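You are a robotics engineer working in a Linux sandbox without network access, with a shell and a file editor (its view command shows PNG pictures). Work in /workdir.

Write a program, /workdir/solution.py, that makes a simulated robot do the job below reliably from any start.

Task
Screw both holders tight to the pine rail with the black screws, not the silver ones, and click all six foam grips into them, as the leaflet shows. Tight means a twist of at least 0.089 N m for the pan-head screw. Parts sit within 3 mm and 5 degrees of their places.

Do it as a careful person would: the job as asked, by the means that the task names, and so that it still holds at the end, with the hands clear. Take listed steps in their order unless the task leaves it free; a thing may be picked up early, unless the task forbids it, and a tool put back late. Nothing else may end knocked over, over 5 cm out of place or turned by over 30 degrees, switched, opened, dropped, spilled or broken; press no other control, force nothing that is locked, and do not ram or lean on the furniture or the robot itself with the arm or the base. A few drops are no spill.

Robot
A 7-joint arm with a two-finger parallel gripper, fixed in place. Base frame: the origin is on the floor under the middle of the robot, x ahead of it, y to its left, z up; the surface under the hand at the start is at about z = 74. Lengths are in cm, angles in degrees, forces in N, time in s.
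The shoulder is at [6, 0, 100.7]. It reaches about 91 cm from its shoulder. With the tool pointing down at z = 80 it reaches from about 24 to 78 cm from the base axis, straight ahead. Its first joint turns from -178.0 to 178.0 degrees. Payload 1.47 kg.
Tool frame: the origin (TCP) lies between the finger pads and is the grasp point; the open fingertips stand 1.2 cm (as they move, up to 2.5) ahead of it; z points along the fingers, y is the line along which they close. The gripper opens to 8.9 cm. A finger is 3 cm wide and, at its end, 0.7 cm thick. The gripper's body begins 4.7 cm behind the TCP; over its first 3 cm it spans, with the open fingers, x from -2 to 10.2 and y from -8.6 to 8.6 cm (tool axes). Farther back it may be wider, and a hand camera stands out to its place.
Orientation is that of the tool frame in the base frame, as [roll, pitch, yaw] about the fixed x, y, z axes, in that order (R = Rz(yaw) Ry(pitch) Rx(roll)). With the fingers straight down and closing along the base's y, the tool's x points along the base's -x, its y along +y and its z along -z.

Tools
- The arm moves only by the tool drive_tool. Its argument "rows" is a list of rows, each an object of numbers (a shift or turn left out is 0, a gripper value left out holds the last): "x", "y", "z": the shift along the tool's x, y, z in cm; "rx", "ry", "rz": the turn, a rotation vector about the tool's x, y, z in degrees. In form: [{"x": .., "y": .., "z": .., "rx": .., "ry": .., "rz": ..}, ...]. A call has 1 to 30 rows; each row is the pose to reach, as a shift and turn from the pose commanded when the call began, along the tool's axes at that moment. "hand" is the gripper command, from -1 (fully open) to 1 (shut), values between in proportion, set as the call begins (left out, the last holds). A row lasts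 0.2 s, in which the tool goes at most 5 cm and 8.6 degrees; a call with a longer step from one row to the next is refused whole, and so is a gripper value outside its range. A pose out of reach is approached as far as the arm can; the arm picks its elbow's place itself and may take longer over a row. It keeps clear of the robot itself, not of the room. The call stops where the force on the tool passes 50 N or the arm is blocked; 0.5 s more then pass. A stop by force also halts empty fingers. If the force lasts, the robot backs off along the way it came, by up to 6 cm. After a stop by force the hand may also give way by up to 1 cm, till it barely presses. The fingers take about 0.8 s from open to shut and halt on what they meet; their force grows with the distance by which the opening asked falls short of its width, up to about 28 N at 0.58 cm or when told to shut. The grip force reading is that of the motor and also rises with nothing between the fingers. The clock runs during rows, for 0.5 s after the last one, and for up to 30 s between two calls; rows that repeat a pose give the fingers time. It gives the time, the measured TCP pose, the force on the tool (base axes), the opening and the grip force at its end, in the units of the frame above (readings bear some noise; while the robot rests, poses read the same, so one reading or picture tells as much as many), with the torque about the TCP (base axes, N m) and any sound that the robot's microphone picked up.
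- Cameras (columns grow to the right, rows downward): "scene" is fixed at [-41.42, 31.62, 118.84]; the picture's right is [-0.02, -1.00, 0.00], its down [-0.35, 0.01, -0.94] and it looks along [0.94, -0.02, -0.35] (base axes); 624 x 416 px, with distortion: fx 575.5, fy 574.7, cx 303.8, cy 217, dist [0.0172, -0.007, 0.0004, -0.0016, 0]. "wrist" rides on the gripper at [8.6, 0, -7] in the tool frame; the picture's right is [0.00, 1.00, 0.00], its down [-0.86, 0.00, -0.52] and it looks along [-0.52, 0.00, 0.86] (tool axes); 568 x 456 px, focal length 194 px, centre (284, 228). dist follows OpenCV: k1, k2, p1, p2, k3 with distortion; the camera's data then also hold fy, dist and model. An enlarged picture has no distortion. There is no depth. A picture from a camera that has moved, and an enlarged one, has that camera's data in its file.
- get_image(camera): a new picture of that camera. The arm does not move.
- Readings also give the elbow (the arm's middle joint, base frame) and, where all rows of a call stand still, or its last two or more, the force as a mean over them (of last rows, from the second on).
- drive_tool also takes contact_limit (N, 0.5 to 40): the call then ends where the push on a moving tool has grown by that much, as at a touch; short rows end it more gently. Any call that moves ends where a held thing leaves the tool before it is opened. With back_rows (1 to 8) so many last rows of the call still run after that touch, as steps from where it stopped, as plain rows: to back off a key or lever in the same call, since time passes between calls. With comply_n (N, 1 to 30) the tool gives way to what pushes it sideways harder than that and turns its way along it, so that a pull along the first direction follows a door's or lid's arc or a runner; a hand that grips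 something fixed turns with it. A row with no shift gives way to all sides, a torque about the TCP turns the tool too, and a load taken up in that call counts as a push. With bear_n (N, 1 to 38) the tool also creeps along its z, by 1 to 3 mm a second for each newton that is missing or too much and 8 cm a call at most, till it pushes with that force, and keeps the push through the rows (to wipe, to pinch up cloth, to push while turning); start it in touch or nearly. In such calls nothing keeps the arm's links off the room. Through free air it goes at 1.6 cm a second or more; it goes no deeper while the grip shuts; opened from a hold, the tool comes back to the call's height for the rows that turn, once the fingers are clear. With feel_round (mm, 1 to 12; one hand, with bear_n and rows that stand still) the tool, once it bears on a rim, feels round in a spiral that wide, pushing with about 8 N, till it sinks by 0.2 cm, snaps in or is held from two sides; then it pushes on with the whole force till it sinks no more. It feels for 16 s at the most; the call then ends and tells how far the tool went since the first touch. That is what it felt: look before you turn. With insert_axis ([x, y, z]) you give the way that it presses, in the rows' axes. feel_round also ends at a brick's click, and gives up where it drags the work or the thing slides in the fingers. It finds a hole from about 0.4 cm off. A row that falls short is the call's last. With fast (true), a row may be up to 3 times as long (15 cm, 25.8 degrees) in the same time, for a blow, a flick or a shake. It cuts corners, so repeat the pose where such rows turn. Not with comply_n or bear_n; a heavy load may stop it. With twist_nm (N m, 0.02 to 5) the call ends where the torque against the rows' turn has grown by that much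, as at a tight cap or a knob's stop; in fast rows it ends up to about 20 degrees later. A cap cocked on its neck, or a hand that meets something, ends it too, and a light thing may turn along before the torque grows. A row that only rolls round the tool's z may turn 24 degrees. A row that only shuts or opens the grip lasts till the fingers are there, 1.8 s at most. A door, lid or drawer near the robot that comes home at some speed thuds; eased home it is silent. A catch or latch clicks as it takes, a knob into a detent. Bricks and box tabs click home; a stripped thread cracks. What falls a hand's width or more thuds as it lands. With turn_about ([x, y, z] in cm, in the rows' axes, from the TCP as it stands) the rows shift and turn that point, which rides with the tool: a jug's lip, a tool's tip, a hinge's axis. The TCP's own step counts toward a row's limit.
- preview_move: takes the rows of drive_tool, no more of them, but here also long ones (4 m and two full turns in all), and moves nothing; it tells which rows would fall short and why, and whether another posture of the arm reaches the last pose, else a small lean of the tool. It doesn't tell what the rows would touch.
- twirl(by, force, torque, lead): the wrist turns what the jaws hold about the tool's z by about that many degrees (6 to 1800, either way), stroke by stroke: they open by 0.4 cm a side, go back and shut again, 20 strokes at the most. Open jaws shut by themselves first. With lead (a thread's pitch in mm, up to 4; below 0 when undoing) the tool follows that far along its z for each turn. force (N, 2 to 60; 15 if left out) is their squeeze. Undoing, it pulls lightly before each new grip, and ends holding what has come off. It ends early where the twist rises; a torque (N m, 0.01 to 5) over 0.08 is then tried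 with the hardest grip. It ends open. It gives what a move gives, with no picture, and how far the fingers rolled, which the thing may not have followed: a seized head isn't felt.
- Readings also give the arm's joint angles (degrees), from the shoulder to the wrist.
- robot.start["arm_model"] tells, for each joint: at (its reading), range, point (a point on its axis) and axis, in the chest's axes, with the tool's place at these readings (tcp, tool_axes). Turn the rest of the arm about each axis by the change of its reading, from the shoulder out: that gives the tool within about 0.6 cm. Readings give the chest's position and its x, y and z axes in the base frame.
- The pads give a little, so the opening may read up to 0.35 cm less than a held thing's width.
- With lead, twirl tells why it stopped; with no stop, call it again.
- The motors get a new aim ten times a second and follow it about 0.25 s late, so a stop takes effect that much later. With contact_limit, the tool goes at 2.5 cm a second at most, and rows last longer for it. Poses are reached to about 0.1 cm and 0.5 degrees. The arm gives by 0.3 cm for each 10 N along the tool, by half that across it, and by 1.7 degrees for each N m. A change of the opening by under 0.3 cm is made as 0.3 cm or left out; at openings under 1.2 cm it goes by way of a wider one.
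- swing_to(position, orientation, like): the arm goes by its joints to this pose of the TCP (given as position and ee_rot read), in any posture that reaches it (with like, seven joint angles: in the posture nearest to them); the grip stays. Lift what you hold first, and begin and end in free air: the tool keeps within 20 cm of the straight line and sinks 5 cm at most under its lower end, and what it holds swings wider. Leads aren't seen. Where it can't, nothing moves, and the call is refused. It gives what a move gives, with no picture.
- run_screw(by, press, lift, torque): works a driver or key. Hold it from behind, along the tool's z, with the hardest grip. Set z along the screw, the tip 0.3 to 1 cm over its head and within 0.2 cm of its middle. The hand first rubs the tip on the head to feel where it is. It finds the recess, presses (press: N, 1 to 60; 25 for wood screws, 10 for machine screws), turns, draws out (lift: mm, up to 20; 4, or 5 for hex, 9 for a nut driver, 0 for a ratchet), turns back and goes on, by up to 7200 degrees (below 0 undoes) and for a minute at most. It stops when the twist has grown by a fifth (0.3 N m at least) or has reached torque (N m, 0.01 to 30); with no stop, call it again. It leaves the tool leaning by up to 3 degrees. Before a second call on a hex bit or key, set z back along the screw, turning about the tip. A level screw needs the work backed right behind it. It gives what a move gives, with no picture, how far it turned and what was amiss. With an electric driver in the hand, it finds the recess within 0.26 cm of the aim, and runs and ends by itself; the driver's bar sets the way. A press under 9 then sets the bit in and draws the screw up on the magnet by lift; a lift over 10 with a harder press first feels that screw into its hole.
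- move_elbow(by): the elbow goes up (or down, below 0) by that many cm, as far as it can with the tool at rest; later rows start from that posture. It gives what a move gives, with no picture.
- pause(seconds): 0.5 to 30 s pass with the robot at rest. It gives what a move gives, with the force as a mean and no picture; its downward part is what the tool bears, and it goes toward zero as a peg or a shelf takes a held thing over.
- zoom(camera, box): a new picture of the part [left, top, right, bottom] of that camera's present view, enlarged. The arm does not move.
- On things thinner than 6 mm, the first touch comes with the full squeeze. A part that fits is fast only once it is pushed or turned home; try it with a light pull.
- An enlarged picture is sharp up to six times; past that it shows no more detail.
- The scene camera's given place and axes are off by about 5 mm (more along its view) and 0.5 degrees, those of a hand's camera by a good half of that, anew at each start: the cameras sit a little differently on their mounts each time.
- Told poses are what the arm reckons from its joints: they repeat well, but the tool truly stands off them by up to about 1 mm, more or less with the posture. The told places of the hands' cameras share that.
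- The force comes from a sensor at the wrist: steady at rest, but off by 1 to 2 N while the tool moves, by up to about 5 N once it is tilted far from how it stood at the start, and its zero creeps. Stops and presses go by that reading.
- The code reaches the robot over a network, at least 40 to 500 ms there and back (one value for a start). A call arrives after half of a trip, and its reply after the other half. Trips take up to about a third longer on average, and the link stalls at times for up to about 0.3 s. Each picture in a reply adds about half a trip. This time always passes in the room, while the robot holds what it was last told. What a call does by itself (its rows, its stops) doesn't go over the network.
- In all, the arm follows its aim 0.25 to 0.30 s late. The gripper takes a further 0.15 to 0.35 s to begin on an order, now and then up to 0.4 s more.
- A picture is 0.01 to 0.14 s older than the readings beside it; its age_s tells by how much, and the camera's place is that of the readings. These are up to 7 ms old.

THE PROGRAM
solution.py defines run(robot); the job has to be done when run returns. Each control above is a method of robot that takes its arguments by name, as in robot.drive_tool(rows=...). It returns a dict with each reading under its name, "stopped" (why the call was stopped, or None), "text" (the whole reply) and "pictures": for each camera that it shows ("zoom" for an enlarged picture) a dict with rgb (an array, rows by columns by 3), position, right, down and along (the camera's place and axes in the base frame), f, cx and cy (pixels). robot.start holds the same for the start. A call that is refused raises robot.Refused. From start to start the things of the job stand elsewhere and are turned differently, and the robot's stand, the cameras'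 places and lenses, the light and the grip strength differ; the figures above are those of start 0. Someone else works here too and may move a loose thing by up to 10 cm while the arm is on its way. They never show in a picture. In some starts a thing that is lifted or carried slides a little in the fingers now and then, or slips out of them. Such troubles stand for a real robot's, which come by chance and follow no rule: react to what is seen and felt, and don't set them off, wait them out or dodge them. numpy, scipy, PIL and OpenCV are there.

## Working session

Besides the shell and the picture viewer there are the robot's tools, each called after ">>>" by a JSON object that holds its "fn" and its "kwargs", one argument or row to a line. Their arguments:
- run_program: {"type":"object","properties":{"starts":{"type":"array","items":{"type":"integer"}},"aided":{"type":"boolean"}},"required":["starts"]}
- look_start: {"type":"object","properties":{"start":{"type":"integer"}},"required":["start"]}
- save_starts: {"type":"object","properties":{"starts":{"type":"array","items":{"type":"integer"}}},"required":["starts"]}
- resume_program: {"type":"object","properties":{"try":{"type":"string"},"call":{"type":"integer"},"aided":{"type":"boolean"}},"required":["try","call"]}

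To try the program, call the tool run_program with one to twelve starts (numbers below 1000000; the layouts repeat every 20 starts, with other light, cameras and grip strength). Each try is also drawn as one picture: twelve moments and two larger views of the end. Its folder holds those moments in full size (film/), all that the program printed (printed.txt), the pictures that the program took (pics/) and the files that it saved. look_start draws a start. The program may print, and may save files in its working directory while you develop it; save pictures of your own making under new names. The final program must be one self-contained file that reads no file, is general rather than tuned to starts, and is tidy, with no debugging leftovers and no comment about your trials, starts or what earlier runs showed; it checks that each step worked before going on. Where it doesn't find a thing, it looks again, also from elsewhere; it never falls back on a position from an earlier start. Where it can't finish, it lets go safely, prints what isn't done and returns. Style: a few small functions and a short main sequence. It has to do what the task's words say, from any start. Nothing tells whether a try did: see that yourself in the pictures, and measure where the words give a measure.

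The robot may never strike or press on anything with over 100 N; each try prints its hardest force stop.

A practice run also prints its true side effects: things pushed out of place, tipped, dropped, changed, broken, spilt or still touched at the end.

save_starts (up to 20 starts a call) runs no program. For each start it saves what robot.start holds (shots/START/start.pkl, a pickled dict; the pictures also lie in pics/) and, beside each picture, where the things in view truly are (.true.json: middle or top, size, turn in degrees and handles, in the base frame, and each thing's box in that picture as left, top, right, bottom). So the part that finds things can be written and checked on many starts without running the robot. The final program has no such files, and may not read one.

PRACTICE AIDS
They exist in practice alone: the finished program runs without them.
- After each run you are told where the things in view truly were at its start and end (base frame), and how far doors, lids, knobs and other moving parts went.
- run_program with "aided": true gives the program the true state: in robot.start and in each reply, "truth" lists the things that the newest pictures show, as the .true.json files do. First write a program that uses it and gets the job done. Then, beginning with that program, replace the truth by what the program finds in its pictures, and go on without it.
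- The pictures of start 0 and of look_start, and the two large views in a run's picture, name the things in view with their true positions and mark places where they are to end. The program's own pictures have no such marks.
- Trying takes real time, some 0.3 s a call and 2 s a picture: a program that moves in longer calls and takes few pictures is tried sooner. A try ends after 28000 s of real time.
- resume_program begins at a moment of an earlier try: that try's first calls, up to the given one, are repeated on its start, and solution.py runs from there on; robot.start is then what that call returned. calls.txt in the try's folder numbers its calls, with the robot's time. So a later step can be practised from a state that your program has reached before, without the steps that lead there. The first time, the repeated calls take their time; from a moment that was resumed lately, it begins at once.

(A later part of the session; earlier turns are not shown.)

```bash
cd /workdir && cat src/f_kinds.py src/g_bench.py
```

```text
# ---------------------------------------------------------------- the things of the job

# How a thing shows from above: low in `tone` by `contrast` at all `heights`, within a stencil of `frames`.
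Looks = namedtuple('Looks', 'tone contrast heights step frames turn match')
# Where the fingers may close on a thing, along which axis, how wide it is there, and how awkward that is.
Hold = namedtuple('Hold', 'point across width cost')
SQUARE = [turn(angle * Z) for angle in (0, 180, 90, 270)]


class Thing:
    """A thing, where it was last seen. `rest` is its pose on the bench, in a level frame under its middle."""
    rest, middle, tone = np.eye(4), np.zeros(3), staticmethod(View.woodiness)
    depth, hover, squash = 1.5, 3.5, 0.0
    leans, twists, slides = (0, 15, -15, 30, -30, 42, -38, 52, 60), (0, -15, 15, -30, 30), (0, -1.1, 1.1)

    def __init__(self, pose):
        self.pose = pose

    def guesses(self):
        return [self.pose]

    def orient(self, views):
        """Settle what the outline leaves open; False if the views do not tell."""
        return True

    def fit(self, views, guess, slack, reach, others):
        return fit_outline(views, self.shape, guess, np.array(slack), reach, self.tone, others)

    def grasps(self, floor):
        """Ways to take it where it lies: their cost, the tool's pose, the width held and the opening."""
        for hold, side in itertools.product(self.holds, (-90, 90)):
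            point, across = apply(self.pose, hold.point), axis(self.pose, hold.across)
            for lean, twist, slide in itertools.product(self.leans, self.twists, self.slides):
                pose = hand_at(point, yaw_of(across) + side + twist, lean, (slide, 0, self.depth))
                lift = max(floor + 0.4 - apply(pose, [(-1.2, 0, 2.2), (1.2, 0, 2.2)])[:, 2].min(), 0)
                cost = hold.cost + abs(lean) / 20 + abs(twist) / 8 + abs(slide) / 2 + lift
                if abs(across[2]) < 0.7 and lift < 2.3 - self.depth:
                    for play in (1.6, 0.7):
                        yield cost - play, raised(pose, lift), hold.width, hold.width + play + abs(twist) / 20


class Leaflet(Thing):
    name, count, shape, rest = 'leaflet', 1, SHEET, SHEET_LEAN
    looks = Looks(View.paper_edges, 0.25, (0,), 0.4, ((21, 0.5, 1), (22, 0.6, 0)), 1, 0.5)


class Driver(Thing):
    name, count, shape, rest = 'screwdriver', 1, DRIVER, shift(DRIVER_REST * Z)
    looks = Looks(View.dullness, 0.4, (12.6, 22.4), 0.25, ((2.2, 2.2, 1), (3, 3, -0.5)), 6, 0.25)
    middle, radius, hover, tone = 16 * Z, 9, 7, staticmethod(View.dullness)
    loose, lying, gripped = (1, 1, .01, .3, .3, 8), (.01, .01, 0, 0, 0, 0), (.02, .02, .5, .1, .1, 0)

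    def fit(self, views, guess, slack, reach, others):
        about = shift(self.middle)
        pose, share = fit_outline(views, [HANDLE[0] - self.middle], guess @ about, np.array(slack), reach, self.tone)
        return pose @ inverse(about), share

    def grasps(self, floor):
        for quarter, lean in itertools.product(SQUARE, (-46, -52)):
            pose = self.pose @ quarter @ hand_at(17.5 * Z, 0, lean, (0, 0, 0.7))
            yield abs(wrap(yaw_of(axis(pose, Z)) - yaw_of(origin(pose)))) / 10 - lean / 10, pose, 4.1, 6.2


class Holder(Thing):
    name, count, shape, radius = 'holder', 2, HOLDER, 12
    looks = Looks(View.woodiness, 0.6, (0.2,), 0.3, ((10.3, 1.6, 1), (10.6, 1.9, 0), (11.6, 2.9, -0.6)), 2, 0.5)
    loose, lying, gripped = (1, 1, .01, .1, .1, 4), (.5, .5, 0, 0, 0, 2), (.5, .01, .02, .1, .3, .3)
    holds = [Hold((x, 0, 4.6), *way) for way in ((Y, 3.4, 0), (X, 2.9, 5)) for x in (-2.6, 2.6)]
    leans, twists, slides = (0, 15, -15, 30), (0,), (0,)


class Foam(Thing):
    name, count, shape, radius, rest = 'foam grip', 6, FOAM, 3.6, shift(1.3 * Z) @ turn(90 * Y)
    looks = Looks(View.woodiness, 0.45, (0.3, 2.4), 0.2, ((2, 1.3, 1), (2.3, 1.6, 0), (3, 2.3, -0.7)), 6, 0.42)
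    loose, lying, gripped = (1, 1, .1, 3, 3, 15), (.5, .5, .02, 0, 0, 8), (.15, .05, .3, .5, 3, .5)
    holds, squash = [Hold((0, 0, 0), *way) for way in ((Y, 2.8, 0), (X, 2.6, 0), (Z, 4.2, 1.5))], 0.75
    # The grasp from behind that leaves its foot free, with the width held and the opening.
    fitting = inverse(rest) @ hand_at((0.9, 0, 0.1), 180, 62, (-1.5, 0, 2.5)), 2.8, 4.2

    def guesses(self):
        return [self.pose @ turn(angle * X) for angle in (0, 45, 90, 135)]

    def orient(self, views):
        poses = [self.pose @ quarter @ turn(half * X) for quarter in SQUARE[::2] for half in (0, 180)]
        DEBUG('notch', np.array([notch_match(views, pose) for pose in poses]))
        self.pose = max(poses, key=lambda pose: notch_match(views, pose))
        return notch_match(views, self.pose) > 0.25


class Screw(Thing):
    name, count, shape, radius, rest = 'screw', 4, SCREW, 2.2, shift((0.6, 0, 0.47)) @ turn(81 * Y)
    looks = Looks(View.specks, 0.35, (0.35,), 0.125, ((0.9, 0.25, 1), (1.3, 0.6, 0), (1.8, 0.9, -1)), 15, 0.3)
    middle, depth, hover = -0.6 * Z, 2.13, 1.6
    loose, lying, gripped = (.5, .5, .3, 15, 15, 20), (.5, .5, .01, 0, 0, 15), (.02, .03, .25, 3, 1.5, 0)
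    holds = [Hold((0, 0, 0), Y, 0.9, 0), Hold((0, 0, -1.1), Y, 0.6, 4), Hold((0, 0, -0.8), Z, 2, 3)]
    fitting = inverse(rest) @ hand_at(origin(rest), 180, 62, (-1.13, 0, 2.13)), 0.9, 2.4

    def guesses(self):
        ways = [level(apply(self.pose, self.middle), yaw_of(axis(self.pose, Z)) + half) for half in (0, 180)]
        return [way @ shift(rise * Z) @ turn(tilt * Y) @ shift(-self.middle)
                for way in ways for tilt, rise in ((81, 0), (60, 0.35), (112, 0.35))]


def search(views, rail, kind, known):
    """What the views seem to show of this kind among the known things, the best first."""
    looks = kind.looks
    points = np.float32(grid(rail @ shift((-3.5, 5.5, 0)), 54.5, 32.2, looks.step))
    total = count = 0
    for view in views:
        shown, tone = view.clear(known), looks.tone(view)
        layers = [view.pixels(points + height * Z) for height in looks.heights]
        seen = np.min([sample(shown, pixels) for pixels in layers], 0)
        tones = np.max([sample(tone, pixels) for pixels in layers], 0)
        if seen.any():
            total += seen * np.clip((np.percentile(tones[seen > 0], 65) - tones) / looks.contrast, 0, 1)
            count += seen
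    yaws, plan = range(-90, 90, looks.turn), np.float32(total / np.maximum(count, 1))
    scores = np.array([cv2.filter2D(plan, -1, stencil(yaw, looks.step, looks.frames), borderType=cv2.BORDER_CONSTANT)
                       for yaw in yaws])
    best, found = scores.max(0), []
    while best.max() > looks.match:
        row, column = np.unravel_index(best.argmax(), best.shape)
        spot = level(points[row, column], yaw_of(axis(rail, X)) + yaws[scores[:, row, column].argmax()])
        found.append(kind(spot @ kind.rest))
        SCORES.append(best.max())
        length, width, _ = looks.frames[0]
        best[(abs(apply(inverse(spot), points)[..., :2]) < (length + width + .6, 1.5 * width + .6)).all(2)] = 0
    return found


# ---------------------------------------------------------------- the bench


class Bench:
    """What is known of the workplace, and how the arm gets round it and looks at it."""

    def __init__(self, arm):
        self.arm, self.rail = arm, None
        self.leaflet = self.stand = None
        self.held = self.grasp = self.span = None
        self.loose, self.fitted, self.mistakes = [], [], []

    def things(self, without=None):
        things = [(RAIL + STATION, self.rail), (SHEET, self.rail @ NEXT_LEAFLET @ SHEET_LEAN)]
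        things += [(UNSEEN, self.rail)] if self.stand is None else [(SHEET, self.leaflet), (TOOL_BLOCK, self.stand)]
        return things + [(part.shape, part.pose) for part in self.loose + self.fitted if part not in (self.held, without)]

    def space(self, width=None, without=None, load=True):
        things = self.things(without) + [(JIG + [BENCH_TOP], self.rail)]
        points = apply(inverse(self.grasp), cloud(self.held.shape)) if self.held and load else np.zeros((0, 3))
        return Space(self.arm.chain, things, width or self.arm.width, points)

    def travel(self, *goals):
        """Go round all things to the first of the goals that is free, and return it."""
        arm, space = self.arm, self.space()
        for goal in goals:
            joints = space.posture(goal)
            route = joints is not None and space.route(arm.pose, arm.joints, goal, joints)
            if route:
                break
        else:
            raise Trouble('the hand finds no free way')
        for leg in (route[:1], route[1:], [goal]):
            if len(leg) > 1 or not np.allclose(leg[0], arm.pose, atol=0.03):
                stopped = arm.move(*leg, step=3.5, rest=1)
                if stopped:
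                    raise Trouble(stopped)
        if not self.held and abs(arm.joints - joints).max() > 12 and space.room(goal) > 2.5:
            arm.swing(goal, joints)
        DEBUG('travel', arm, goal, joints)
        return goal

    def find_rail(self):
        arm = self.arm
        shoulder, height = arm.chain.points[0] * (1, 1, 0), BENCH_HEIGHT + 38
        arm.move(raised(arm.pose, max(height - arm.pose[2, 3], 0)))
        for yaw in yaw_of(origin(arm.pose) - shoulder) + np.array([-10, -45, 25, -80, 60, -25]):
            pose = hand_at(shoulder + 45 * heading(yaw) + height * Z, yaw, 15)
            arm.swing(pose, arm.chain.posture(pose))
            rail, match = find_jig(arm.look())
            if match > 0.45:
                arm.move(rail @ hand_at((0, -8, 35), 90, 15), rest=1)
                self.rail, match = find_jig(arm.look())
                if match > 0.45 and self.calibrate():
                    return
        raise Trouble('the rail is not in sight')

    def calibrate(self):
        """Find the camera's true mount and the rail's exact place, from its holes seen from several sides."""
        sights, space = [], self.space()
        for point, yaw, lean, numbers in SIGHTINGS:
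            pose = self.rail @ hand_at(point, yaw, lean)
            if space.allows(pose):
                self.travel(pose)
                for hole in (HOLES[number] for number in numbers):
                    view = self.arm.look(apply(self.rail, hole), 2.5)
                    off, match = slide_outline(view, PILOT_HOLE, self.rail @ shift(hole), 1.6, 1)
                    sights += [(hole, view, view.pixels(apply(self.rail, hole) + off))] * int(match > 0.6)
                if len(sights) < 3:
                    return False

        def misses(values):
            rail = self.rail @ level(values[6:9], values[9])
            return np.concatenate([values[:6] * 0.02] + [
                (View(view.picture, values[:6], view.tool, view.width).pixels(apply(rail, hole)) - pixel)
                * norm(apply(rail, hole) - view.eye) / view.f for hole, view, pixel in sights])

        best = least_squares(misses, np.zeros(10), loss='soft_l1', f_scale=0.02)
        DEBUG('calibrated', len(sights), best.x, abs(best.fun).max())
        if len(sights) < 9 or np.median(abs(best.fun)) > 0.04:
            return False
        self.arm.mount, self.rail = best.x[:6], self.rail @ level(best.x[6:9], best.x[9])
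        return True

    def viewpoints(self, point, distance, yaws=()):
        """Tool poses that show a point well clear of the fingers, from as nearly above as may be."""
        bearing = yaw_of(point - self.arm.chain.points[0])
        return [hand_at(point, yaw, lean, (8.6 - 0.19 * far, 0, 0.98 * far - 7))
                for lean in (11, 22, 33, 44, 55) for far in (distance, distance + 6, distance + 14)
                for yaw in (*yaws, bearing, bearing - 35, bearing + 35)]

    def survey(self, aside=0):
        """Look over the whole bench and list the loose things on it."""
        views = []
        for x, y in [(x, -13) for x in (36, 17, -2, -22, -43)] + [(x, 12) for x in (-43, -22, -2, 17, 36)]:
            point = apply(self.rail, (x + aside, y + aside, 0))
            self.travel(*self.viewpoints(point, 41))
            views += [self.arm.look(point, radius) for radius in ((21, 60) if x > 0 else (21,))]
        known = [(RAIL + STATION[:2] + JIG[1:], self.rail), (SHEET, self.rail @ NEXT_LEAFLET @ SHEET_LEAN)]
        known += [(part.shape, part.pose) for part in self.fitted]
        found = {}
        for kind in (Leaflet, Driver, Holder, Foam, Screw):
            shown = views if kind is Driver else [view for view in views if view.f > 1.2 * self.arm.camera.f]
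            seen = search(shown, self.rail, kind, known + [(JIG, self.rail)] * (kind is not Screw))
            seen = [part for part in seen if not any(type(m) is kind and gap(m.pose, part.pose) < 1.5 for m in self.mistakes)]
            found[kind] = seen[:kind.count - sum(type(part) is kind for part in self.fitted)]
            known += [(kind.shape + TOOL_BLOCK * (kind is Driver), part.pose) for part in found[kind]]
        DEBUG('survey', self, found, views)
        if self.stand is None:
            if not (found[Leaflet] and found[Driver]):
                raise Trouble('the leaflet or the screwdriver is not in sight')
            self.leaflet, self.stand = found[Leaflet][0].pose, found[Driver][0].pose
        self.loose = found[Driver] + found[Holder] + found[Foam] + found[Screw]

    def fit(self, part, views, guesses, slack, reach):
        """Bring a part's pose up to date from the views; False if it is not there."""
        others = [thing for thing in self.things(part)[2:]] + [(RAIL, self.rail)] * int(part.pose[2, 3] < BENCH_HEIGHT + 3)
        pose, share = max((part.fit(views, guess, slack, reach, others) for guess in guesses), key=lambda fit: fit[1])
        DEBUG('fit', self, part, pose, share, views)
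        if share > 0.4:
            part.pose = pose
        return share > 0.4

    def inspect(self, part):
        """Look closely at a loose part from two sides, and return the views."""
        point, space, views, yaw = apply(part.pose, part.middle), self.space(), [], facing(self.arm.pose)
        yaw += wrap(yaw_of(axis(part.pose @ inverse(part.rest), X)) - yaw, 180)
        poses = self.viewpoints(point, 17 + part.radius, (yaw, yaw + 180))
        pairs = ([pose @ shift(side * Y) for side in (-base, base)] for base in (10, 4) for pose in poses)
        for pose in next((pair for pair in pairs if all(space.allows(pose, 1, 2) for pose in pair)), []):
            self.travel(pose)
            views.append(self.arm.look(point, part.radius + 0.5))
        if not views or not self.fit(part, views, part.guesses(), part.loose, min(0.2 * part.radius, 1)):
            self.mistakes.append(part)
            raise Trouble(f'a {part.name} is not where it was seen')
        return views
```

```bash
cd /workdir && cat src/h_handling.py src/i_job.py
```

```text
# ---------------------------------------------------------------- handling


def nearest(bench, kind, place):
    parts = [part for part in bench.loose if type(part) is kind]
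    if not parts:
        raise Trouble(f'no loose {kind.name} is in sight')
    return min(parts, key=lambda part: gap(part.pose, place))


def lower(arm, goal, force=3.0, beyond=0.0):
    """Come straight down to a pose, gently. Returns how far above it the hand has stopped."""
    for height, step in ((0.5, 0.4), (-beyond, 0.08)):
        if arm.pose[2, 3] > goal[2, 3] + height + 0.1 and arm.move(raised(goal, height), step=step, contact_limit=force):
            break
    return arm.pose[2, 3] - goal[2, 3]


def pick(bench, part, grasp, width, opening):
    """Take a part, the tool at `grasp` in the part's frame, after a last look from just above."""
    arm, planned = bench.arm, part.pose
    arm.grip(opening)
    bench.travel(*(raised(planned @ grasp, part.hover + more) for more in (0, 2)))
    if not bench.fit(part, [arm.look(apply(planned, part.middle), part.radius)], [planned], part.lying, 0.5):
        raise Trouble(f'a {part.name} has been moved')
    arm.move(raised(part.pose @ grasp, part.hover - 0.3))
    above = lower(arm, part.pose @ grasp, 2.5, 0.15 * isinstance(part, Screw))
    DEBUG('lowered', above)
    if above > 0.3:
        raise Trouble(f'the fingers met something beside a {part.name}')
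    arm.grip(width - part.squash if part.squash else 0)
    off = origin(inverse(part.pose @ grasp) @ arm.pose) * (1, 0, 1)
    bench.held, bench.grasp, bench.span = part, grasp @ shift(off), width
    check_grip(bench)
    arm.move(raised(arm.pose, 8 if isinstance(part, Driver) else 2), step=0.7)
    check_grip(bench)


def take(bench, part):
    """Take a part in the plainest way that has room and lets it be laid down again."""
    shoulder, spaces = bench.arm.chain.points[0], {}
    bare = Space(bench.arm.chain, [([BENCH_TOP], np.eye(4))], 3)

    def cost(way):
        return way[0] + abs(wrap(facing(way[1]) - yaw_of(origin(way[1]) - shoulder))) / 150

    for _, pose, width, opening in sorted(part.grasps(bench.rail[2, 3]), key=cost):
        grasp = inverse(part.pose) @ pose
        spaces[opening] = spaces.get(opening) or bench.space(opening, part)
        if any(bare.room(part.rest @ quarter @ grasp) > -0.3 for quarter in SQUARE) and spaces[opening].allows(pose, 0, 8):
            DEBUG('take', part.name, _, width, opening, axis(inverse(bench.rail) @ pose, Z))
            return pick(bench, part, grasp, width, opening)
    raise Trouble(f'there is no room to take a {part.name}')


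def holding(bench):
    return bench.held and bench.arm.width > bench.span - 0.5 - bench.held.squash and bench.arm.squeeze > 1.5


def check_grip(bench):
    if not holding(bench):
        raise Trouble(f'the {bench.held.name} is not in the fingers')


def look_in_hand(bench):
    """See how the held part sits in the fingers now."""
    arm, part = bench.arm, bench.held
    check_grip(bench)
    part.pose = arm.pose @ inverse(bench.grasp)
    if not bench.fit(part, [arm.look(apply(part.pose, part.middle), part.radius)], [part.pose], part.gripped, 0.5):
        raise Trouble(f'the {part.name} has shifted in the fingers')
    bench.grasp = inverse(part.pose) @ arm.pose


def carry(bench, places, offset):
    """Bring the held part to an offset (in the rail's axes) from the first of the places that has room; return that."""
    space = bench.space(bench.span + 0.6, load=False)
    places = [place for place in places if space.allows(place @ bench.grasp, -0.1, 3)]
    goals = [shift(axis(bench.rail, offset)) @ place @ bench.grasp for place in places]
    goal = bench.travel(*goals)
    return next(place for place, other in zip(places, goals) if other is goal)


def handy(bench, places):
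    """The places, sorted by how little the wrist has to turn to bring the held part there."""
    def spin(place):
        joints = bench.arm.chain.posture(place @ bench.grasp)
        return 999 if joints is None else abs(joints - bench.arm.joints).max()
    return sorted(places, key=spin)


def release(bench, play=1.0):
    arm, part = bench.arm, bench.held
    part.pose = arm.pose @ inverse(bench.grasp)
    arm.grip(bench.span + play)
    bench.held = None
    arm.move(raised(arm.pose, part.hover + 1), step=1)


def lay_out(bench, near):
    """Lay the held part on a free spot before the rail, if possible so that its fitting grasp has room."""
    part, space = bench.held, bench.space(bench.span + 1)
    points = sorted(itertools.product(range(-28, 25, 4), (-14, -18, -11, -22), (0,)),
                    key=lambda point: norm(apply(bench.rail, point) - origin(near)) + 3 * abs(point[1] + 14))
    spots = [bench.rail @ level(point, yaw) @ part.rest for point in points for yaw in (180, 0, 200, -20, 220, -40, 165, 15)]
    if hasattr(part, 'fitting'):
        empty = bench.space(part.fitting[2], load=False)
        roomy = (spot for spot in spots if empty.allows(raised(spot @ part.fitting[0], 1.2), 1))
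        spots = itertools.chain(roomy, spots, (spot @ turn(90 * X) for spot in spots))
    places = (spot @ quarter for spot in spots for quarter in SQUARE)
    place = next((place for place in places if space.allows(raised(place @ bench.grasp, 1.5), 1)), None)
    if place is None:
        raise Trouble(f'there is no room to lay a {part.name} down')
    bench.travel(raised(place @ bench.grasp, 1.5))
    check_grip(bench)
    lower(bench.arm, place @ bench.grasp, 2.0, 0.1)
    release(bench)


def take_for_fitting(bench, kind, place):
    """Take a screw or a foam grip from behind; lay it out anew till the hand has room for that."""
    part = nearest(bench, kind, place)
    grasp, width, opening = part.fitting
    for _ in range(5):
        known = part.orient(bench.inspect(part))
        x, y, _ = apply(inverse(bench.rail), origin(part.pose))
        space = bench.space(opening, part)
        for quarter in SQUARE if known and abs(x) < 30 and y < -8 else ():
            if space.allows(raised(part.pose @ quarter @ grasp, 0.5), 0.3):
                return pick(bench, part, quarter @ grasp, width, opening)
        take(bench, part)
        lay_out(bench, place)
    raise Trouble(f'a {part.name} does not stay as it is laid')


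# ---------------------------------------------------------------- the job


def count_as_fitted(bench, part, place):
    part.pose = place
    bench.loose.remove(part)
    bench.fitted.append(part)


def look_over(bench):
    for aside in (0, 4, -4):
        bench.survey(aside)
        if len(bench.loose + bench.fitted) == Driver.count + Holder.count + Foam.count + Screw.count:
            return


def clear_jig(bench):
    """Fetch the screws that lie too close to the rail to be reached once the holders are on."""
    for part in bench.loose:
        if isinstance(part, Screw) and (abs(origin(inverse(bench.rail) @ part.pose)) < (24, 9, 9)).all():
            bench.inspect(part)
            take(bench, part)
            lay_out(bench, part.pose)


def seat_holder(bench, place):
    arm, holder = bench.arm, nearest(bench, Holder, place)
    bench.inspect(holder)
    take(bench, holder)
    place = carry(bench, handy(bench, [place @ half for half in SQUARE[:2]]), 1.2 * Z)
    look_in_hand(bench)
    feel_home(bench, place, 0.7, 0.1)
    release(bench)
    count_as_fitted(bench, holder, place)


def holder_side(bench, point):
    """1 if the middle of the nearest holder is to the right of a point, else -1."""
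    x = apply(inverse(bench.rail), point)[0]
    return np.sign(min(HOLDER_AT, key=lambda middle: abs(middle - x)) - x)


def facing_holder(bench, point, twists):
    """Upright poses at a holder's end, the fingers pointing at the holder or, by a twist, away from the robot."""
    away = yaw_of(axis(bench.rail, Y)) - yaw_of(axis(bench.grasp, Z))
    return [level(point, away - holder_side(bench, point) * (90 - twist)) for twist in twists]


def feel_home(bench, place, hover, slack):
    """Lower the held part into its place, trying close round it while it rests on the rim."""
    for miss in [0 * X] + [size * heading(yaw) for size in (0.1, 0.2) for yaw in (0, 180, 60, 240, 120, 300)]:
        aim = place @ shift(miss) @ bench.grasp
        check_grip(bench)
        bench.arm.move(raised(aim, hover), step=0.5, rest=1)
        above = lower(bench.arm, aim, 2.5, 0.2)
        DEBUG('home', miss, above)
        if above < slack:
            return
        bench.arm.move(raised(aim, hover), step=0.5)
    raise Trouble(f'the {bench.held.name} does not sink into its place')


def start_screw(bench, hole):
    take_for_fitting(bench, Screw, hole)
    screw = bench.held
    place = carry(bench, facing_holder(bench, origin(hole) + SCREW_TIP * Z, (0, 12, 24, 36, 48)), (0, -3.4, 1.3))
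    look_in_hand(bench)
    bench.arm.move(raised(place @ bench.grasp, 1.3), step=1)
    feel_home(bench, place, 0.9, 0.3)
    release(bench)
    count_as_fitted(bench, screw, place)


def find_tip(bench):
    """See where the tip of the held screwdriver is, and take that as a tilt in the fingers."""
    arm, driver = bench.arm, bench.held
    look_in_hand(bench)
    off, match = slide_outline(arm.look(origin(driver.pose), 3), BIT, driver.pose, 1.3, -1)
    DEBUG('slide', bench, BIT, driver.pose, off, match)
    if match < 0.4:
        raise Trouble('the tip of the screwdriver is not in sight')
    lever = origin(driver.pose) - origin(arm.pose)
    tilt = turn(np.degrees(np.cross(lever, off) / (lever @ lever)))
    bench.grasp = inverse(shift(origin(driver.pose) + off) @ tilt @ shift(-origin(driver.pose)) @ driver.pose) @ arm.pose


def find_head(bench, pose):
    """Where the head of a screw is that should stand at this pose."""
    off, match = slide_outline(bench.arm.look(origin(pose), 2), SCREW_HEAD, pose, 0.35, 0)
    DEBUG('slide', bench, SCREW_HEAD, pose, off, match)
    if match < 0.25:
        raise Trouble('a screw does not stand as it should')
    return shift(off) @ pose


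def drive_screw(bench, screw):
    arm = bench.arm
    if not bench.held:
        driver = nearest(bench, Driver, bench.stand)
        bench.inspect(driver)
        bench.stand = driver.pose
        take(bench, driver)
    place = carry(bench, facing_holder(bench, origin(screw.pose), (70, 80, 60, 90, 50)), (4 * holder_side(bench, origin(screw.pose)), -4.5, 5))
    find_tip(bench)
    arm.move(shift(axis(bench.rail, (0, -4.5, 3))) @ place @ bench.grasp, raised(place @ bench.grasp, 1.4), step=1.5, rest=1)
    place[:3, 3] = origin(find_head(bench, screw.pose))
    aim = place @ bench.grasp
    arm.move(raised(aim, 1), rest=2)
    free, twist = arm.force[2], arm.torque[2]
    above = lower(arm, aim, 2, 0.4)
    DEBUG('touch', above, origin(inverse(place) @ arm.pose @ inverse(bench.grasp)), arm.force[2] - free)
    for _ in range(14):
        arm.move(raised(aim, above - 0.3), step=0.1, rest=8)
        above = arm.pose[2, 3] - aim[2, 3]
        if 'click' in arm.heard or arm.force[2] - free > 20:
            break
    DEBUG('press', _, origin(inverse(place) @ arm.pose @ inverse(bench.grasp)), arm.force[2] - free, arm.torque)
    for back in (1.5, 3, 4.5):
        arm.move(raised(place @ turn(back * Z) @ bench.grasp, above + 0.25 + back / 10), rest=3)
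        if abs(arm.torque[2] - twist) < 0.08:
            break
    DEBUG('eased', back, arm.force[2] - free, arm.torque)
    arm.move(raised(arm.pose, 2.2), step=0.3, rest=1)
    screw.pose = find_head(bench, raised(screw.pose, -1.19))


def put_driver_back(bench):
    place = carry(bench, [bench.stand], 8 * Z)
    bench.arm.move(raised(place @ bench.grasp, 7.5), rest=1)
    above = lower(bench.arm, place @ bench.grasp, 4, 0.1)
    DEBUG('back', above)
    release(bench, 2)


def fit_foam(bench, place):
    arm = bench.arm
    take_for_fitting(bench, Foam, place)
    foam = bench.held
    entry = carry(bench, handy(bench, [raised(place, 3) @ half for half in SQUARE[:2]]), 2.5 * Z)
    feel_home(bench, entry, 1.8, 0.6)
    release(bench)
    count_as_fitted(bench, foam, place)
    arm.grip(0)
    over = bench.travel(*(bench.rail @ hand_at(apply(inverse(bench.rail) @ place, 6.1 * Z), yaw, 0, 2.5 * Z) for yaw in (90, -90)))
    free, top = arm.force[2], raised(over, -4)
    above = lower(arm, top, 4)
    DEBUG('top', above)
    for _ in range(25):
        if 'snap' in arm.heard or arm.force[2] - free > 38 or above < -1.8:
            break
        above -= 0.2
        arm.move(raised(arm.pose, -0.2), step=0.1, rest=2)
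    DEBUG('pushed', _, arm.pose[2, 3] - top[2, 3], arm.force[2] - free)
    arm.move(over, step=1, rest=1)
    DEBUG('foam', bench, place)
    DEBUG('notch', notch_match([arm.last], place))


def recover(bench):
    """Empty the hand and find out where everything lies now."""
    if holding(bench):
        put_driver_back(bench) if isinstance(bench.held, Driver) else lay_out(bench, bench.arm.pose)
    bench.held = None
    look_over(bench)


def attempt(bench, step, *details):
    for tries in range(5):
        try:
            if tries:
                recover(bench)
            return step(bench, *details)
        except (Trouble, bench.arm.robot.Refused) as trouble:
            print(f'Trying again: {trouble}.')
    raise Trouble('too many tries')


def run(robot):
    bench = Bench(Arm(robot))
    bench.find_rail()
    look_over(bench)
    attempt(bench, clear_jig)
    for x in HOLDER_AT:
        attempt(bench, seat_holder, bench.rail @ shift((x, 0, SEAT)))
    DEBUG('stage', bench)
    for hole in HOLES:
        attempt(bench, start_screw, bench.rail @ shift(hole))
    DEBUG('stage', bench)
    for screw in bench.fitted[2:]:
        drive_screw(bench, screw)
    put_driver_back(bench)
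    DEBUG('stage', bench)
    for x, slot in itertools.product(HOLDER_AT, SLOT_AT):
        attempt(bench, fit_foam, bench.rail @ shift((x + slot, 0, SEAT + SLOT_FLOOR + 2.1)))
    DEBUG('stage', bench)
```

```bash
cd /workdir && cat dev/dbg.py tmp/quiet.py dev/lib.py dev/stat.sh dev/ed.py dev/ov.py; ls; ls tries 2>/dev/null | tail -12; ls runs 2>/dev/null | tail
```

```text
import pickle, time, os
np.set_printoptions(precision=2, suppress=True, linewidth=170)
class Spy:
    def __init__(s, robot): s.r, s.start, s.Refused, s.calls, s.truth, s.t = robot, robot.start, robot.Refused, 0, robot.start.get('truth', []), 0
    def __getattr__(s, name):
        def call(**k):
            s.calls += 1
            rep = getattr(s.r, name)(**k)
            if rep.get('pictures'): s.truth = rep.get('truth', [])
            s.t = rep.get('time_s', s.t)
            for l in rep.get('text', '').split('\n'):
                if l.startswith('heard') and 'heard' not in QUIET: print('   ', s.calls, l)
            if rep.get('stopped') and not (k.get('contact_limit') and 'push' in rep['stopped'] + 'push' and 'left' not in rep['stopped']): print('   ', s.calls, 'STOPPED', rep['stopped'][:150])
            return rep
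        return call
_init, _note = Arm.__init__, Arm.note
def _i(s, robot): _init(s, robot if isinstance(robot, Spy) else Spy(robot))
def _n(s, reply):
    s.rep = reply
    return _note(s, reply)
Arm.__init__, Arm.note = _i, _n
_look = Arm.look
def _l(s, *a):
    s.last = _look(s, *a)
    return s.last
Arm.look = _l
def brief(s, tag=''):
    r = s.rep
    print(tag, r['time_s'], origin(s.pose), 'F', s.force, 'T', r['wrist_torque'], 'w', r['gripper_width'], r['finger_force'], 'q', np.round(r['joint angles']).astype(int))
Arm.brief = brief
def keep(name, view):
    pickle.dump(dict(picture=view.picture, tool=view.tool, width=view.width, eye=view.eye, axes=view.axes), open(name + '.pkl', 'wb'))
    return view
def truth(a, name=None):
    t = a.robot.get_image(camera='wrist').get('truth', [])
    return [x for x in t if name is None or name in x['name']]
def scene_zoom(a, point, k=6):
    v = View(a.robot.get_image(camera='scene')['pictures']['scene'], np.zeros(6), a.pose, a.width)
    size = np.array([624, 416]); h = size / k / 2
    m = np.clip(v.pixels(np.array(point)), h, size - h)
    a.robot.zoom(camera='scene', box=np.r_[m - h, m + h].round().astype(int).tolist())
def overlay(name, view, *items):
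    im = np.ascontiguousarray((255 * (view.rgb / 255.) ** .6).astype(np.uint8))
    for k, (shape, pose) in enumerate(items):
        for p in np.round(outline(view, shape, pose, np.ones(im.shape[:2], np.uint8))[1]).astype(int):
            cv2.circle(im, tuple(p.tolist()), 1, [(255, 0, 0), (0, 255, 0), (0, 128, 255)][k % 3], -1)
    cv2.imwrite(name + '.jpg', im[..., ::-1])
TRUE = dict(Holder=('three-s', 3), Foam=('foam', 0), Screw=('pan-head', -.79), Driver=('electric cross screwdriver', 15.3), Leaflet=('leaflet', 0))
def true_error(bench, part, pose):
    name, z = TRUE[type(part).__name__]
    c = apply(pose, z * Z)
    ts = [t for t in bench.arm.robot.truth if t['name'].startswith(name) and 'yaw' in t]
    if not ts: return ''
    t = min(ts, key=lambda t: norm(t['centre'] - c))
    return f"err {axis(inverse(bench.rail), c - t['centre'])} tilt {t['tilt']}"
def state(bench):
    d = {k: v for k, v in vars(bench).items() if k not in ('arm', 'loose', 'fitted', 'mistakes', 'held')}
    st = {k: bench.arm.robot.start[k] for k in ('arm_model', 'chest position')}
    return dict(d=d, st=st, mount=bench.arm.mount, held=bench.loose.index(bench.held) if bench.held in bench.loose else None,
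                **{k: [(type(p).__name__, vars(p)) for p in getattr(bench, k)] for k in ('loose', 'fitted', 'mistakes')})
def restore(robot, file):
    s = pickle.load(open(file, 'rb'))
    st = dict(robot.drive_tool(rows=[{}])); st.update(s['st']); st['pictures'] = robot.get_image(camera='wrist')['pictures']
    robot.start = st
    b = Bench(Arm(robot)); b.arm.mount = s['mount']; vars(b).update(s['d'])
    for k in ('loose', 'fitted', 'mistakes'):
        for n, v in s[k]:
            p = globals()[n](v['pose']); vars(p).update(v); getattr(b, k).append(p)
    b.held = None if s['held'] is None else b.loose[s['held']]
    return b
def DEBUG(tag, *a):
    if tag == 'travel':
        arm, goal, q = a
        if abs(arm.joints - q).max() > 50 or gap(arm.pose, goal) > .4: print('  travel off', arm.robot.calls, round(gap(arm.pose, goal), 2), arm.joints.round(), q.round())
    elif tag == 'survey':
        b, found, views = a
        print('survey', b.arm.robot.calls, *[k.name[:6] + ' ' + ' '.join('%d,%d' % tuple(origin(inverse(b.rail) @ p.pose)[:2].round()) for p in v) + ';' for k, v in found.items()])
    elif tag == 'fit':
        b, part, pose, share, views = a
        n = b.arm.robot.calls
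        for k, v in enumerate(views):
            overlay(f'fit{n:04d}_{k}', v, (part.shape, part.pose), (part.shape, pose))
            if KEEP: keep(f'fit{n:04d}_{k}', v)
        if KEEP: pickle.dump((type(part).__name__, part.pose, pose, state(b)), open(f'pose{n:04d}.pkl', 'wb'))
        d = inverse(part.pose) @ pose
        if 'fit' not in QUIET or share < .5: print('  fit', n, part.name[:6], len(views) if b.held is not part else 'H', round(share, 2), origin(d), turn_of(d).round(), true_error(b, part, pose))
    elif tag == 'stage':
        b = a[0]
        print('STAGE', *a[1:], 'call', b.arm.robot.calls, 'time', b.arm.robot.t, 'cpu', round(time.process_time()))
        pickle.dump(state(b), open(f'stage{b.arm.robot.calls}.pkl', 'wb'))
    elif tag == 'tip':
        b, place = a
        p = b.arm.pose @ inverse(b.grasp)
        overlay(f'tip{b.arm.robot.calls:04d}', keep(f'tip{b.arm.robot.calls:04d}', b.arm.look(origin(p) + Z, 3)), (BIT, p), (SCREW, place))
    elif tag == 'slide':
        b, shape, pose, off, match = a
        n = b.arm.robot.calls; name = ('tip' if shape is BIT else 'head') + f'{n:04d}'
        overlay(name, b.arm.last, (shape, pose), (shape, shift(off) @ pose))
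        if KEEP: keep(name, b.arm.last); pickle.dump(pose, open('p' + name + '.pkl', 'wb'))
        if 'slide' not in QUIET or match < .33 or norm(off) > .25: print(' ', name, off[:2], round(match, 2))
    elif tag == 'foam':
        b, place = a
        overlay(f'foam{b.arm.robot.calls:04d}', b.arm.look(origin(place) + 2 * Z, 4), (FOAM, place))
        print('  foam', true_error(b, Foam(place), place))
    elif tag not in QUIET: print(' ', tag, *[np.round(x, 2) if isinstance(x, (float, np.floating)) else x for x in a])
QUIET = ['hole', 'take', 'lowered']
KEEP = True
SCORES = []
import builtins, io
_log = open('log.txt', 'w', buffering=1)
def print(*a, **k):
    builtins.print(*a, **k, file=_log)
    t = ' '.join(map(str, a))
    if any(w in t for w in ('Trying', 'Not done', 'STOPPED', 'thud', 'crack', 'Done', '!!')): builtins.print(t[:200])
import sys, glob, pickle, time
for f in sorted(glob.glob('/workdir/src/*.py')): exec(compile(open(f).read(), f, 'exec'))
np.set_printoptions(precision=2, suppress=True, linewidth=170)
def load(f): return pickle.load(open(f,'rb'))
def oldview(f, mount=np.zeros(6)):
    d=load(f); T=np.eye(4); T[:3,:3]=d['R']; T[:3,3]=d['p']
    return View(d['pic'],np.array(mount),T,d['rep']['gripper_width'])
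def mont(ims, cols, out, scale=1):
    w=max(i.shape[1] for i in ims); h=max(i.shape[0] for i in ims)
    M=np.zeros((h*((len(ims)+cols-1)//cols),w*cols,3),np.uint8)
    for k,i in enumerate(ims):
        if i.ndim==2: i=np.dstack([i]*3)
        M[k//cols*h:k//cols*h+i.shape[0],k%cols*w:k%cols*w+i.shape[1]]=np.clip(i,0,255)
    if scale!=1: M=cv2.resize(M,None,fx=scale,fy=scale,interpolation=cv2.INTER_AREA)
    cv2.imwrite(out,M[...,::-1])
def draw(view, *items, gamma=.6):
    im=np.ascontiguousarray((255*(view.rgb/255.)**gamma).astype(np.uint8))
    for k,(shape,pose) in enumerate(items):
        _,px,n=outline(view,shape,pose,np.ones(im.shape[:2],np.uint8))
        for p in np.round(px).astype(int):
            if 0<=p[0]<im.shape[1] and 0<=p[1]<im.shape[0]: im[p[1],p[0]]=[(255,0,0),(0,255,0),(0,128,255)][k%3]
    return im
M1=np.array([-0.098, 0.058, 0.422, 0.371, -0.016, 0.299])
def view(f):
    d=load(f); v=View(d['picture'],np.zeros(6),d['tool'],d['width']); v.eye=d['eye']; v.axes=d['axes']; return v
def truths(s):
    T=list(load(f'/workdir/surv/{s}/truth.pkl').values())
    tr=[t for t in T if t['name']=='rack top rail'][0]
    R=level([*tr['centre'][:2],74],tr['yaw'])
    if axis(R,Y)@origin(R)<0: R=R@turn(180*Z)
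    return R,T
def rect(v,pose,hx,hy,s,g=1,gamma=.6):
    G=grid(pose,hx,hy,1/s); im=np.ascontiguousarray((255*(sample(v.rgb,v.pixels(G))/255.)**gamma).astype(np.uint8)[::-1]); o=im.copy(); h,w=im.shape[:2]
    for x in np.arange(-(hx//g)*g,hx,g): c=int(round(w//2+x*s)); o[:,c]=(0,255,255) if x else (255,0,0); cv2.putText(o,'%g'%x,(c+2,10),0,.35,(255,255,0))
    for y in np.arange(-(hy//g)*g,hy,g): c=min(h-1,int(round(h//2-y*s))); o[c]=(0,255,255) if y else (255,0,0); cv2.putText(o,'%g'%y,(2,c-2),0,.35,(255,255,0))
    return cv2.addWeighted(im,.6,o,.4,0)
SCORES=[]
import types
def DEBUG(*a): pass
def bench_of(file, start, viewfile=None):
    s = load(file); s = s[3] if isinstance(s, tuple) else s
    st = dict(load(f'/workdir/shots/{start % 20}/start.pkl')); st.update(s['st'])
    b = Bench(Arm(types.SimpleNamespace(start=st))); b.arm.mount = s['mount']; vars(b).update(s['d'])
    for k in ('loose', 'fitted', 'mistakes'):
        for n, v in s[k]:
            p = globals()[n](v['pose']); vars(p).update(v); getattr(b, k).append(p)
    b.held = None if s['held'] is None else b.loose[s['held']]
    if viewfile:
        v = view(viewfile); b.arm.pose, b.arm.width = v.tool, v.width; b.arm.joints = b.arm.chain.posture(v.tool)
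    return b
for d in /workdir/runs/$1*; do f=$d/log.txt; echo "== ${d##*/} $(grep STAGE $f | tail -1)"
echo " home $(grep ' home' $f | awk '{printf "%s ", $NF}')"
echo " inhand $(grep ' H ' $f | sed 's/.*fit [0-9]* \(.\)\(....\).* H \([0-9.]*\) .*/\1\3/' | tr '\n' ' ')"
echo " tip $(grep '  tip' $f | awk '{printf "%s ", $NF}') head $(grep '  head' $f | awk '{printf "%s ", $NF}') touch $(grep ' touch' $f | awk '{printf "%s ", $2}')"
echo " top $(grep '  top' $f | awk '{printf "%s ", $NF}') pushed $(grep ' pushed' $f | awk '{printf "%d ", $NF}') snaps $(grep -c snap $f) notch $(grep -E 'notch [0-9-]' $f | awk '{printf "%s ", $NF}')"
done
def sub(f, *pairs):
    f = '/workdir/' + f; s = open(f).read()
    for a, b in zip(pairs[::2], pairs[1::2]):
        assert a in s, (f, a)
        s = s.replace(a, b)
    open(f, 'w').write(s)
def cut(f, start, end, new):
    f = '/workdir/' + f; s = open(f).read(); a = s.index(start); b = s.index(end, a + 1) if end else len(s)
    open(f, 'w').write(s[:a] + new + s[b:])
import sys,glob,cv2,numpy as np
# ov.py RUN cols scale pattern [index expr]
d,cols,scale,pat=sys.argv[1],int(sys.argv[2]),float(sys.argv[3]),sys.argv[4]
fs=sorted(f for p in pat.split(',') for f in glob.glob('/workdir/runs/'+d+'*/**/'+p+'*.jpg',recursive=True))
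n=len(fs)
if len(sys.argv)>5: fs=eval('np.array(fs)[np.r_['+sys.argv[5]+']]')
ims=[]
for f in fs:
    i=cv2.imread(f); cv2.putText(i,f.split('/')[3].split('start')[-1]+' '+f.split('/')[-1][:-4],(3,28),0,1,(255,255,0),2); ims.append(i)
w=max(i.shape[1] for i in ims); h=max(i.shape[0] for i in ims)
M=np.zeros((h*((len(ims)+cols-1)//cols),w*cols,3),np.uint8)
for k,i in enumerate(ims): M[k//cols*h:k//cols*h+i.shape[0],k%cols*w:k%cols*w+i.shape[1]]=i
cv2.imwrite('/workdir/tmp/a.png',cv2.resize(M,None,fx=scale,fy=scale,interpolation=cv2.INTER_AREA)); print(n,len(fs))
dev
pics
runs
s2
shots
solution.py
src
start0
surv
tmp
030_start0
030_start2
030_start3
030_start4
031_start0
031_start5
031_start6
031_start7
031_start8
031_start9
```

```bash
cd /workdir && bash dev/stat.sh 031; cat runs/031_start5/log.txt | cut -c1-170 | tail -42
```

```text
== 031_start0 STAGE call 985 time 1542.5 cpu 25
 home 0.33 0.03 0.0 0.04 0.22 0.05 0.1 -0.2 -0.1 0.14 -0.23 -0.22 -0.12 
 inhand h0.93 h0.92 s0.99 s0.78 s0.85 s0.7 s0.79 s0.65 s0.82 s0.84 
 tip 0.66 0.75 0.74 0.67  head 0.6 0.54 0.44 0.43 0.59 0.51 0.47 0.42  touch 0.02 0.07 -0.06 -0.1 
 top 0.06 -0.01 -0.01 0.03 0.08 0.03  pushed 6 6 6 6 26 7  snaps 5 notch 0.41 0.51 0.57 0.4 0.36 0.65 
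== 031_start5 STAGE call 157 time 204.4 cpu 6
 home 0.28 0.24 0.11 0.04 0.29 0.27 0.0 0.02 
 inhand h0.96 h0.97 s0.99 
 tip  head  touch 
 top  pushed  snaps 0 notch 
== 031_start6 STAGE call 751 time 1029.0 cpu 23
 home 0.28 0.26 -0.02 -0.04 -0.03 0.5 0.0 0.1 0.59 0.57 0.05 
 inhand h0.84 h0.9 s0.86 s0.69 s0.69 s0.75 s0.67 s0.52 
 tip 0.67 0.69  head 0.53 0.52 0.35 0.13  touch 0.15 -0.1 
 top  pushed  snaps 0 notch 
== 031_start7 
 home 0.07 
 inhand h0.97 
 tip  head  touch 
 top  pushed  snaps 0 notch 
== 031_start8 STAGE call 730 time 959.0 cpu 21
 home 0.21 -0.0 0.29 0.28 0.21 0.3 0.19 0.29 0.27 0.3 0.24 0.34 0.31 0.28 0.29 0.16 0.4 0.44 0.46 0.44 0.69 0.61 0.65 0.68 0.68 0.68 0.69 0.64 0.32 0.3 0.3 0.3 0.27 0.29 0.27 0.3 0.29 0.31 0.31 0.31 0.32 0.28 0.28 0.28 0.3 0.27 0.28 0.25 0.28 0.28 0.27 0.16 0.28 0.28 0.3 0.29 0.29 0.27 0.28 0.26 -0.02 0.05 
 inhand h0.92 h0.91 h0.74 h0.94 h0.94 h0.93 s0.99 
 tip  head  touch 
 top  pushed  snaps 0 notch 
== 031_start9 STAGE call 906 time 1659.4 cpu 22
 home 0.27 0.01 0.29 0.24 0.3 0.01 0.07 0.13 0.68 0.66 0.14 0.12 0.11 0.07 -0.19 -0.22 -0.18 -0.03 
 inhand h0.96 h0.94 s0.84 s0.66 s0.7 s0.67 s0.81 s0.84 s0.85 s0.8 
 tip 0.6 0.7 0.66 0.67  head 0.5 0.49 0.38 0.42 0.52 0.5 0.38 0.43  touch 0.16 -0.0 0.03 -0.01 
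 top 0.07 0.01 -0.01 0.06 -0.06 -0.0  pushed 6 6 7 5 7 7  snaps 6 notch 0.64 0.64 0.57 0.65 0.63 0.54 
  calibrated 18 [-0.44  0.23  0.09 -0.24 -0.13 -0.29 -0.9  -0.32 -0.03  0.02] 0.03
survey 87 leafle -3,19; screwd 34,7; holder -1,-14 25,-24; foam g -49,14 -17,-17 -37,4 -8,11 -8,-23 -26,-17; screw 46,-24 -1,-22 22,-13 18,-15;
  fit 93 holder 2 0.77 [ 0.01  0.05 -0.01] [ 0. -0. -0.] err [ 0.08  0.03 -0.03] tilt 0
  fit 97 holder 1 0.97 [-0.02 -0.02  0.  ] [0. 0. 0.] err [ 0.06  0.02 -0.03] tilt 0
  fit 106 holder H 0.96 [-0.06 -0.   -0.01] [ 0. -0.  0.] err [-0.03 -0.02 -0.08] tilt 0
  home [0. 0. 0.] 0.28
  home [0.1 0.  0. ] 0.24
  home [-0.1  0.   0. ] 0.11
  home [0.05 0.09 0.  ] 0.04
  fit 131 holder 2 0.95 [-0.21  0.22 -0.01] [ 0. -0.  0.] err [ 0.02  0.02 -0.04] tilt 0
  fit 135 holder 1 0.97 [-0.05  0.01  0.  ] [-0. -0. -0.] err [-0.02  0.04 -0.04] tilt 0
  fit 144 holder H 0.97 [0.02 0.   0.  ] [ 0. -0.  0.] err [ 0.01 -0.04 -0.07] tilt 0
  home [0. 0. 0.] 0.29
  home [0.1 0.  0. ] 0.27
  home [-0.1  0.   0. ] 0.0
STAGE call 157 time 204.4 cpu 6
  fit 163 screw 2 0.62 [-0.03 -0.07 -0.1 ] [ 1. -1.  0.] err [ 0.06 -0.01  0.02] tilt 81
  fit 167 screw 1 0.79 [-0.01  0.03 -0.03] [-0.  0.  0.] err [0.03 0.02 0.02] tilt 81
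  fit 176 screw H 0.99 [-0.01  0.01  0.05] [-0.  1.  0.] err [-0.05 -0.03  0.03] tilt 1
  home [0. 0. 0.] 0.02
  fit 191 screw 2 0.8 [-0.2   0.04 -1.2 ] [177. -14. -28.] err [ 0.03 -0.07  0.02] tilt 81
  fit 195 screw 1 0.97 [-0.   -0.01  0.  ] [-0.  0.  0.] err [ 0.03 -0.06  0.03] tilt 81
Trying again: the fingers met something beside a screw.
survey 239 leafle -3,19; screwd 34,7; holder ; foam g -49,14 -17,-17 -8,-23 -37,4 -8,11 -26,-17; screw 46,-24 22,-13 18,-15;
  fit 247 screw 2 0.79 [-0.18  0.05 -1.19] [176. -16. -29.] err [ 0.04 -0.06  0.01] tilt 81
  fit 251 screw 1 0.82 [-0.   -0.01  0.01] [ 0. -0. -0.] err [ 0.03 -0.05  0.01] tilt 81
Trying again: the fingers met something beside a screw.
survey 296 leafle -3,19; screwd 34,7; holder ; foam g -49,14 -17,-17 -8,-23 -37,4 -8,11 -26,-17; screw 46,-24 22,-13 18,-14;
  fit 304 screw 2 0.75 [-0.21  0.01 -1.38] [176. -18. -28.] err [ 0.02 -0.06  0.  ] tilt 81
  fit 308 screw 1 0.87 [-0.    0.01 -0.02] [-0.  0.  0.] err [ 0.04 -0.06  0.01] tilt 81
Trying again: the fingers met something beside a screw.
survey 354 leafle -3,19; screwd 34,7; holder ; foam g -49,14 -17,-17 -8,-23 -37,4 -8,11 -26,-17; screw 46,-24 18,-14 22,-13;
  fit 362 screw 2 0.78 [-0.22  0.01 -1.38] [176. -16. -28.] err [ 0.01 -0.06  0.02] tilt 81
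  fit 366 screw 1 0.99 [-0.    0.01 -0.02] [-0.  0.  0.] err [ 0.04 -0.05  0.02] tilt 81
Trying again: the fingers met something beside a screw.
survey 412 leafle -3,19; screwd 34,7; holder ; foam g -49,14 -17,-17 -8,-23 -37,4 -8,11 -26,-17; screw 46,-24 22,-13 18,-14;
  fit 420 screw 2 0.77 [-0.21 -0.   -1.38] [177. -16. -29.] err [ 0.03 -0.07  0.01] tilt 81
  fit 424 screw 1 0.91 [-0.    0.01 -0.01] [-0.  0.  0.] err [ 0.04 -0.07  0.01] tilt 81
Trying again: the fingers met something beside a screw.
```

```bash
cd /workdir && ls runs/031_start5 | head -20; sed -n 190,203p runs/031_start5/calls.txt | cut -c1-420; grep -n "" runs/031_start8/log.txt | cut -c1-150 | grep -v "home" | tail -32
```

```text
calls.txt
film
film.png
fit0093_0.jpg
fit0093_0.pkl
fit0093_1.jpg
fit0093_1.pkl
fit0097_0.jpg
fit0097_0.pkl
fit0106_0.jpg
fit0106_0.pkl
fit0131_0.jpg
fit0131_0.pkl
fit0131_1.jpg
fit0131_1.pkl
fit0135_0.jpg
fit0135_0.pkl
fit0144_0.jpg
fit0144_0.pkl
fit0163_0.jpg
190 262.1 s pause
191 262.2 s zoom
192 264.7 s drive_tool
193 269.2 s drive_tool
194 270.3 s drive_tool
195 270.5 s zoom
196 271.5 s drive_tool
197 272.8 s drive_tool
198 274.4 s drive_tool
199 275.8 s drive_tool
200 280.7 s drive_tool
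201 281.8 s drive_tool
202 282.0 s zoom
203 282.2 s zoom
69:  fit 570 holder 1 0.95 [-0.01 -0.02  0.  ] [0. 0. 0.] err [-0.04  0.05 -0.03] tilt 0
70:  fit 579 holder H 0.94 [-0.11 -0.   -0.  ] [-0.  0.  0.] err [-0.03  0.04 -0.06] tilt 1
84:Trying again: the holder does not sink into its place.
85:survey 682 leafle -7,18; screwd 35,0; holder 12,-14; foam g -36,11 -47,-10 -46,8 -43,-1 -37,-1 -1,10; screw 27,-2 38,-11 32,-9 1,-18;
86:  fit 688 holder 2 0.81 [-0.06  0.14  0.  ] [ 0. -0.  0.] err [-0.02  0.06 -0.03] tilt 0
87:  fit 692 holder 1 0.92 [-0.02 -0.07  0.  ] [0. 0. 0.] err [-0.04 -0.01 -0.03] tilt 0
88:  fit 701 holder H 0.93 [-0.01 -0.01 -0.  ] [ 0.  0. -0.] err [-0.04 -0.01 -0.04] tilt 0
96:STAGE call 730 time 959.0 cpu 21
97:  fit 737 screw 2 0.82 [-0.01 -0.22 -0.02] [9. 0. 5.] err [-0.07  0.05  0.03] tilt 81
98:  travel off 740 0.03 [ 47.  -5. -62. 156. -10.  27. -58.] [-13.  -2.   0. 156.   0.  26. -65.]
99:  fit 741 screw 1 0.85 [ 0.   -0.    0.03] [-1.  0.  0.] err [-0.06  0.02  0.03] tilt 81
100:  fit 760 screw 2 0.87 [ 0.03 -0.05 -0.05] [  3.  -0. -13.] err [-0.    0.02  0.06] tilt 81
101:  fit 765 screw 1 0.86 [ 0.   -0.    0.02] [-0. -0.  0.] err [0.01 0.01 0.06] tilt 81
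102:Trying again: the fingers met something beside a screw.
103:survey 812 leafle -7,18; screwd 35,0; holder ; foam g -36,11 -47,-10 -46,8 -37,-1 -43,-1 -1,10; screw 27,-2 32,-9 38,-11 -19,-14;
104:  fit 818 screw 2 0.77 [-0.06 -0.01 -0.08] [ 3. -0. -9.] err [-0.02  0.03  0.06] tilt 81
105:  fit 823 screw 1 0.86 [ 0.01 -0.07  0.02] [-0. -0.  0.] err [-0.01 -0.05  0.06] tilt 81
106:  fit 832 screw H 0.99 [-0.01  0.    0.03] [1. 1. 0.] err [-0.05  0.04  0.08] tilt 1
108:  fit 847 screw 2 0.78 [-0.23 -0.15 -1.11] [175.  13. -29.] err [-0.04  0.09  0.06] tilt 81
109:Trying again: there is no room to take a screw.
110:survey 888 leafle -7,18; screwd 35,0; holder ; foam g -36,11 -47,-10 -46,8 -43,-1 -37,-1 -1,10; screw 27,-2 38,-11 32,-9;
111:  fit 894 screw 2 0.75 [-0.3  -0.19 -1.22] [175.  19. -32.] err [-0.04  0.09  0.08] tilt 81
112:Trying again: there is no room to take a screw.
113:survey 938 leafle -7,18; screwd 35,0; holder ; foam g -36,11 -47,-10 -46,8 -43,-1 -37,-1 -1,10; screw 38,-11 27,-2 32,-9;
114:  fit 944 screw 2 0.7 [-0.27 -0.17 -1.12] [175.  14. -30.] err [-0.03  0.07  0.09] tilt 81
115:Trying again: there is no room to take a screw.
116:survey 985 leafle -7,18; screwd 35,0; holder ; foam g -36,11 -47,-10 -46,8 -43,-1 -37,-1 -1,10; screw 27,-2 38,-11 32,-9;
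117:  fit 991 screw 2 0.69 [-0.24 -0.18 -1.24] [175.  10. -31.] err [-0.05  0.08  0.03] tilt 81
118:Trying again: there is no room to take a screw.
119:survey 1036 leafle -7,18; screwd 35,0; holder ; foam g -36,11 -47,-10 -46,8 -43,-1 -37,-1 -1,10; screw 27,-2 38,-11 32,-9;
120:  fit 1042 screw 2 0.75 [-0.2  -0.14 -1.13] [175.  10. -30.] err [-0.06  0.07  0.02] tilt 81
121:Trying again: there is no room to take a screw.
```

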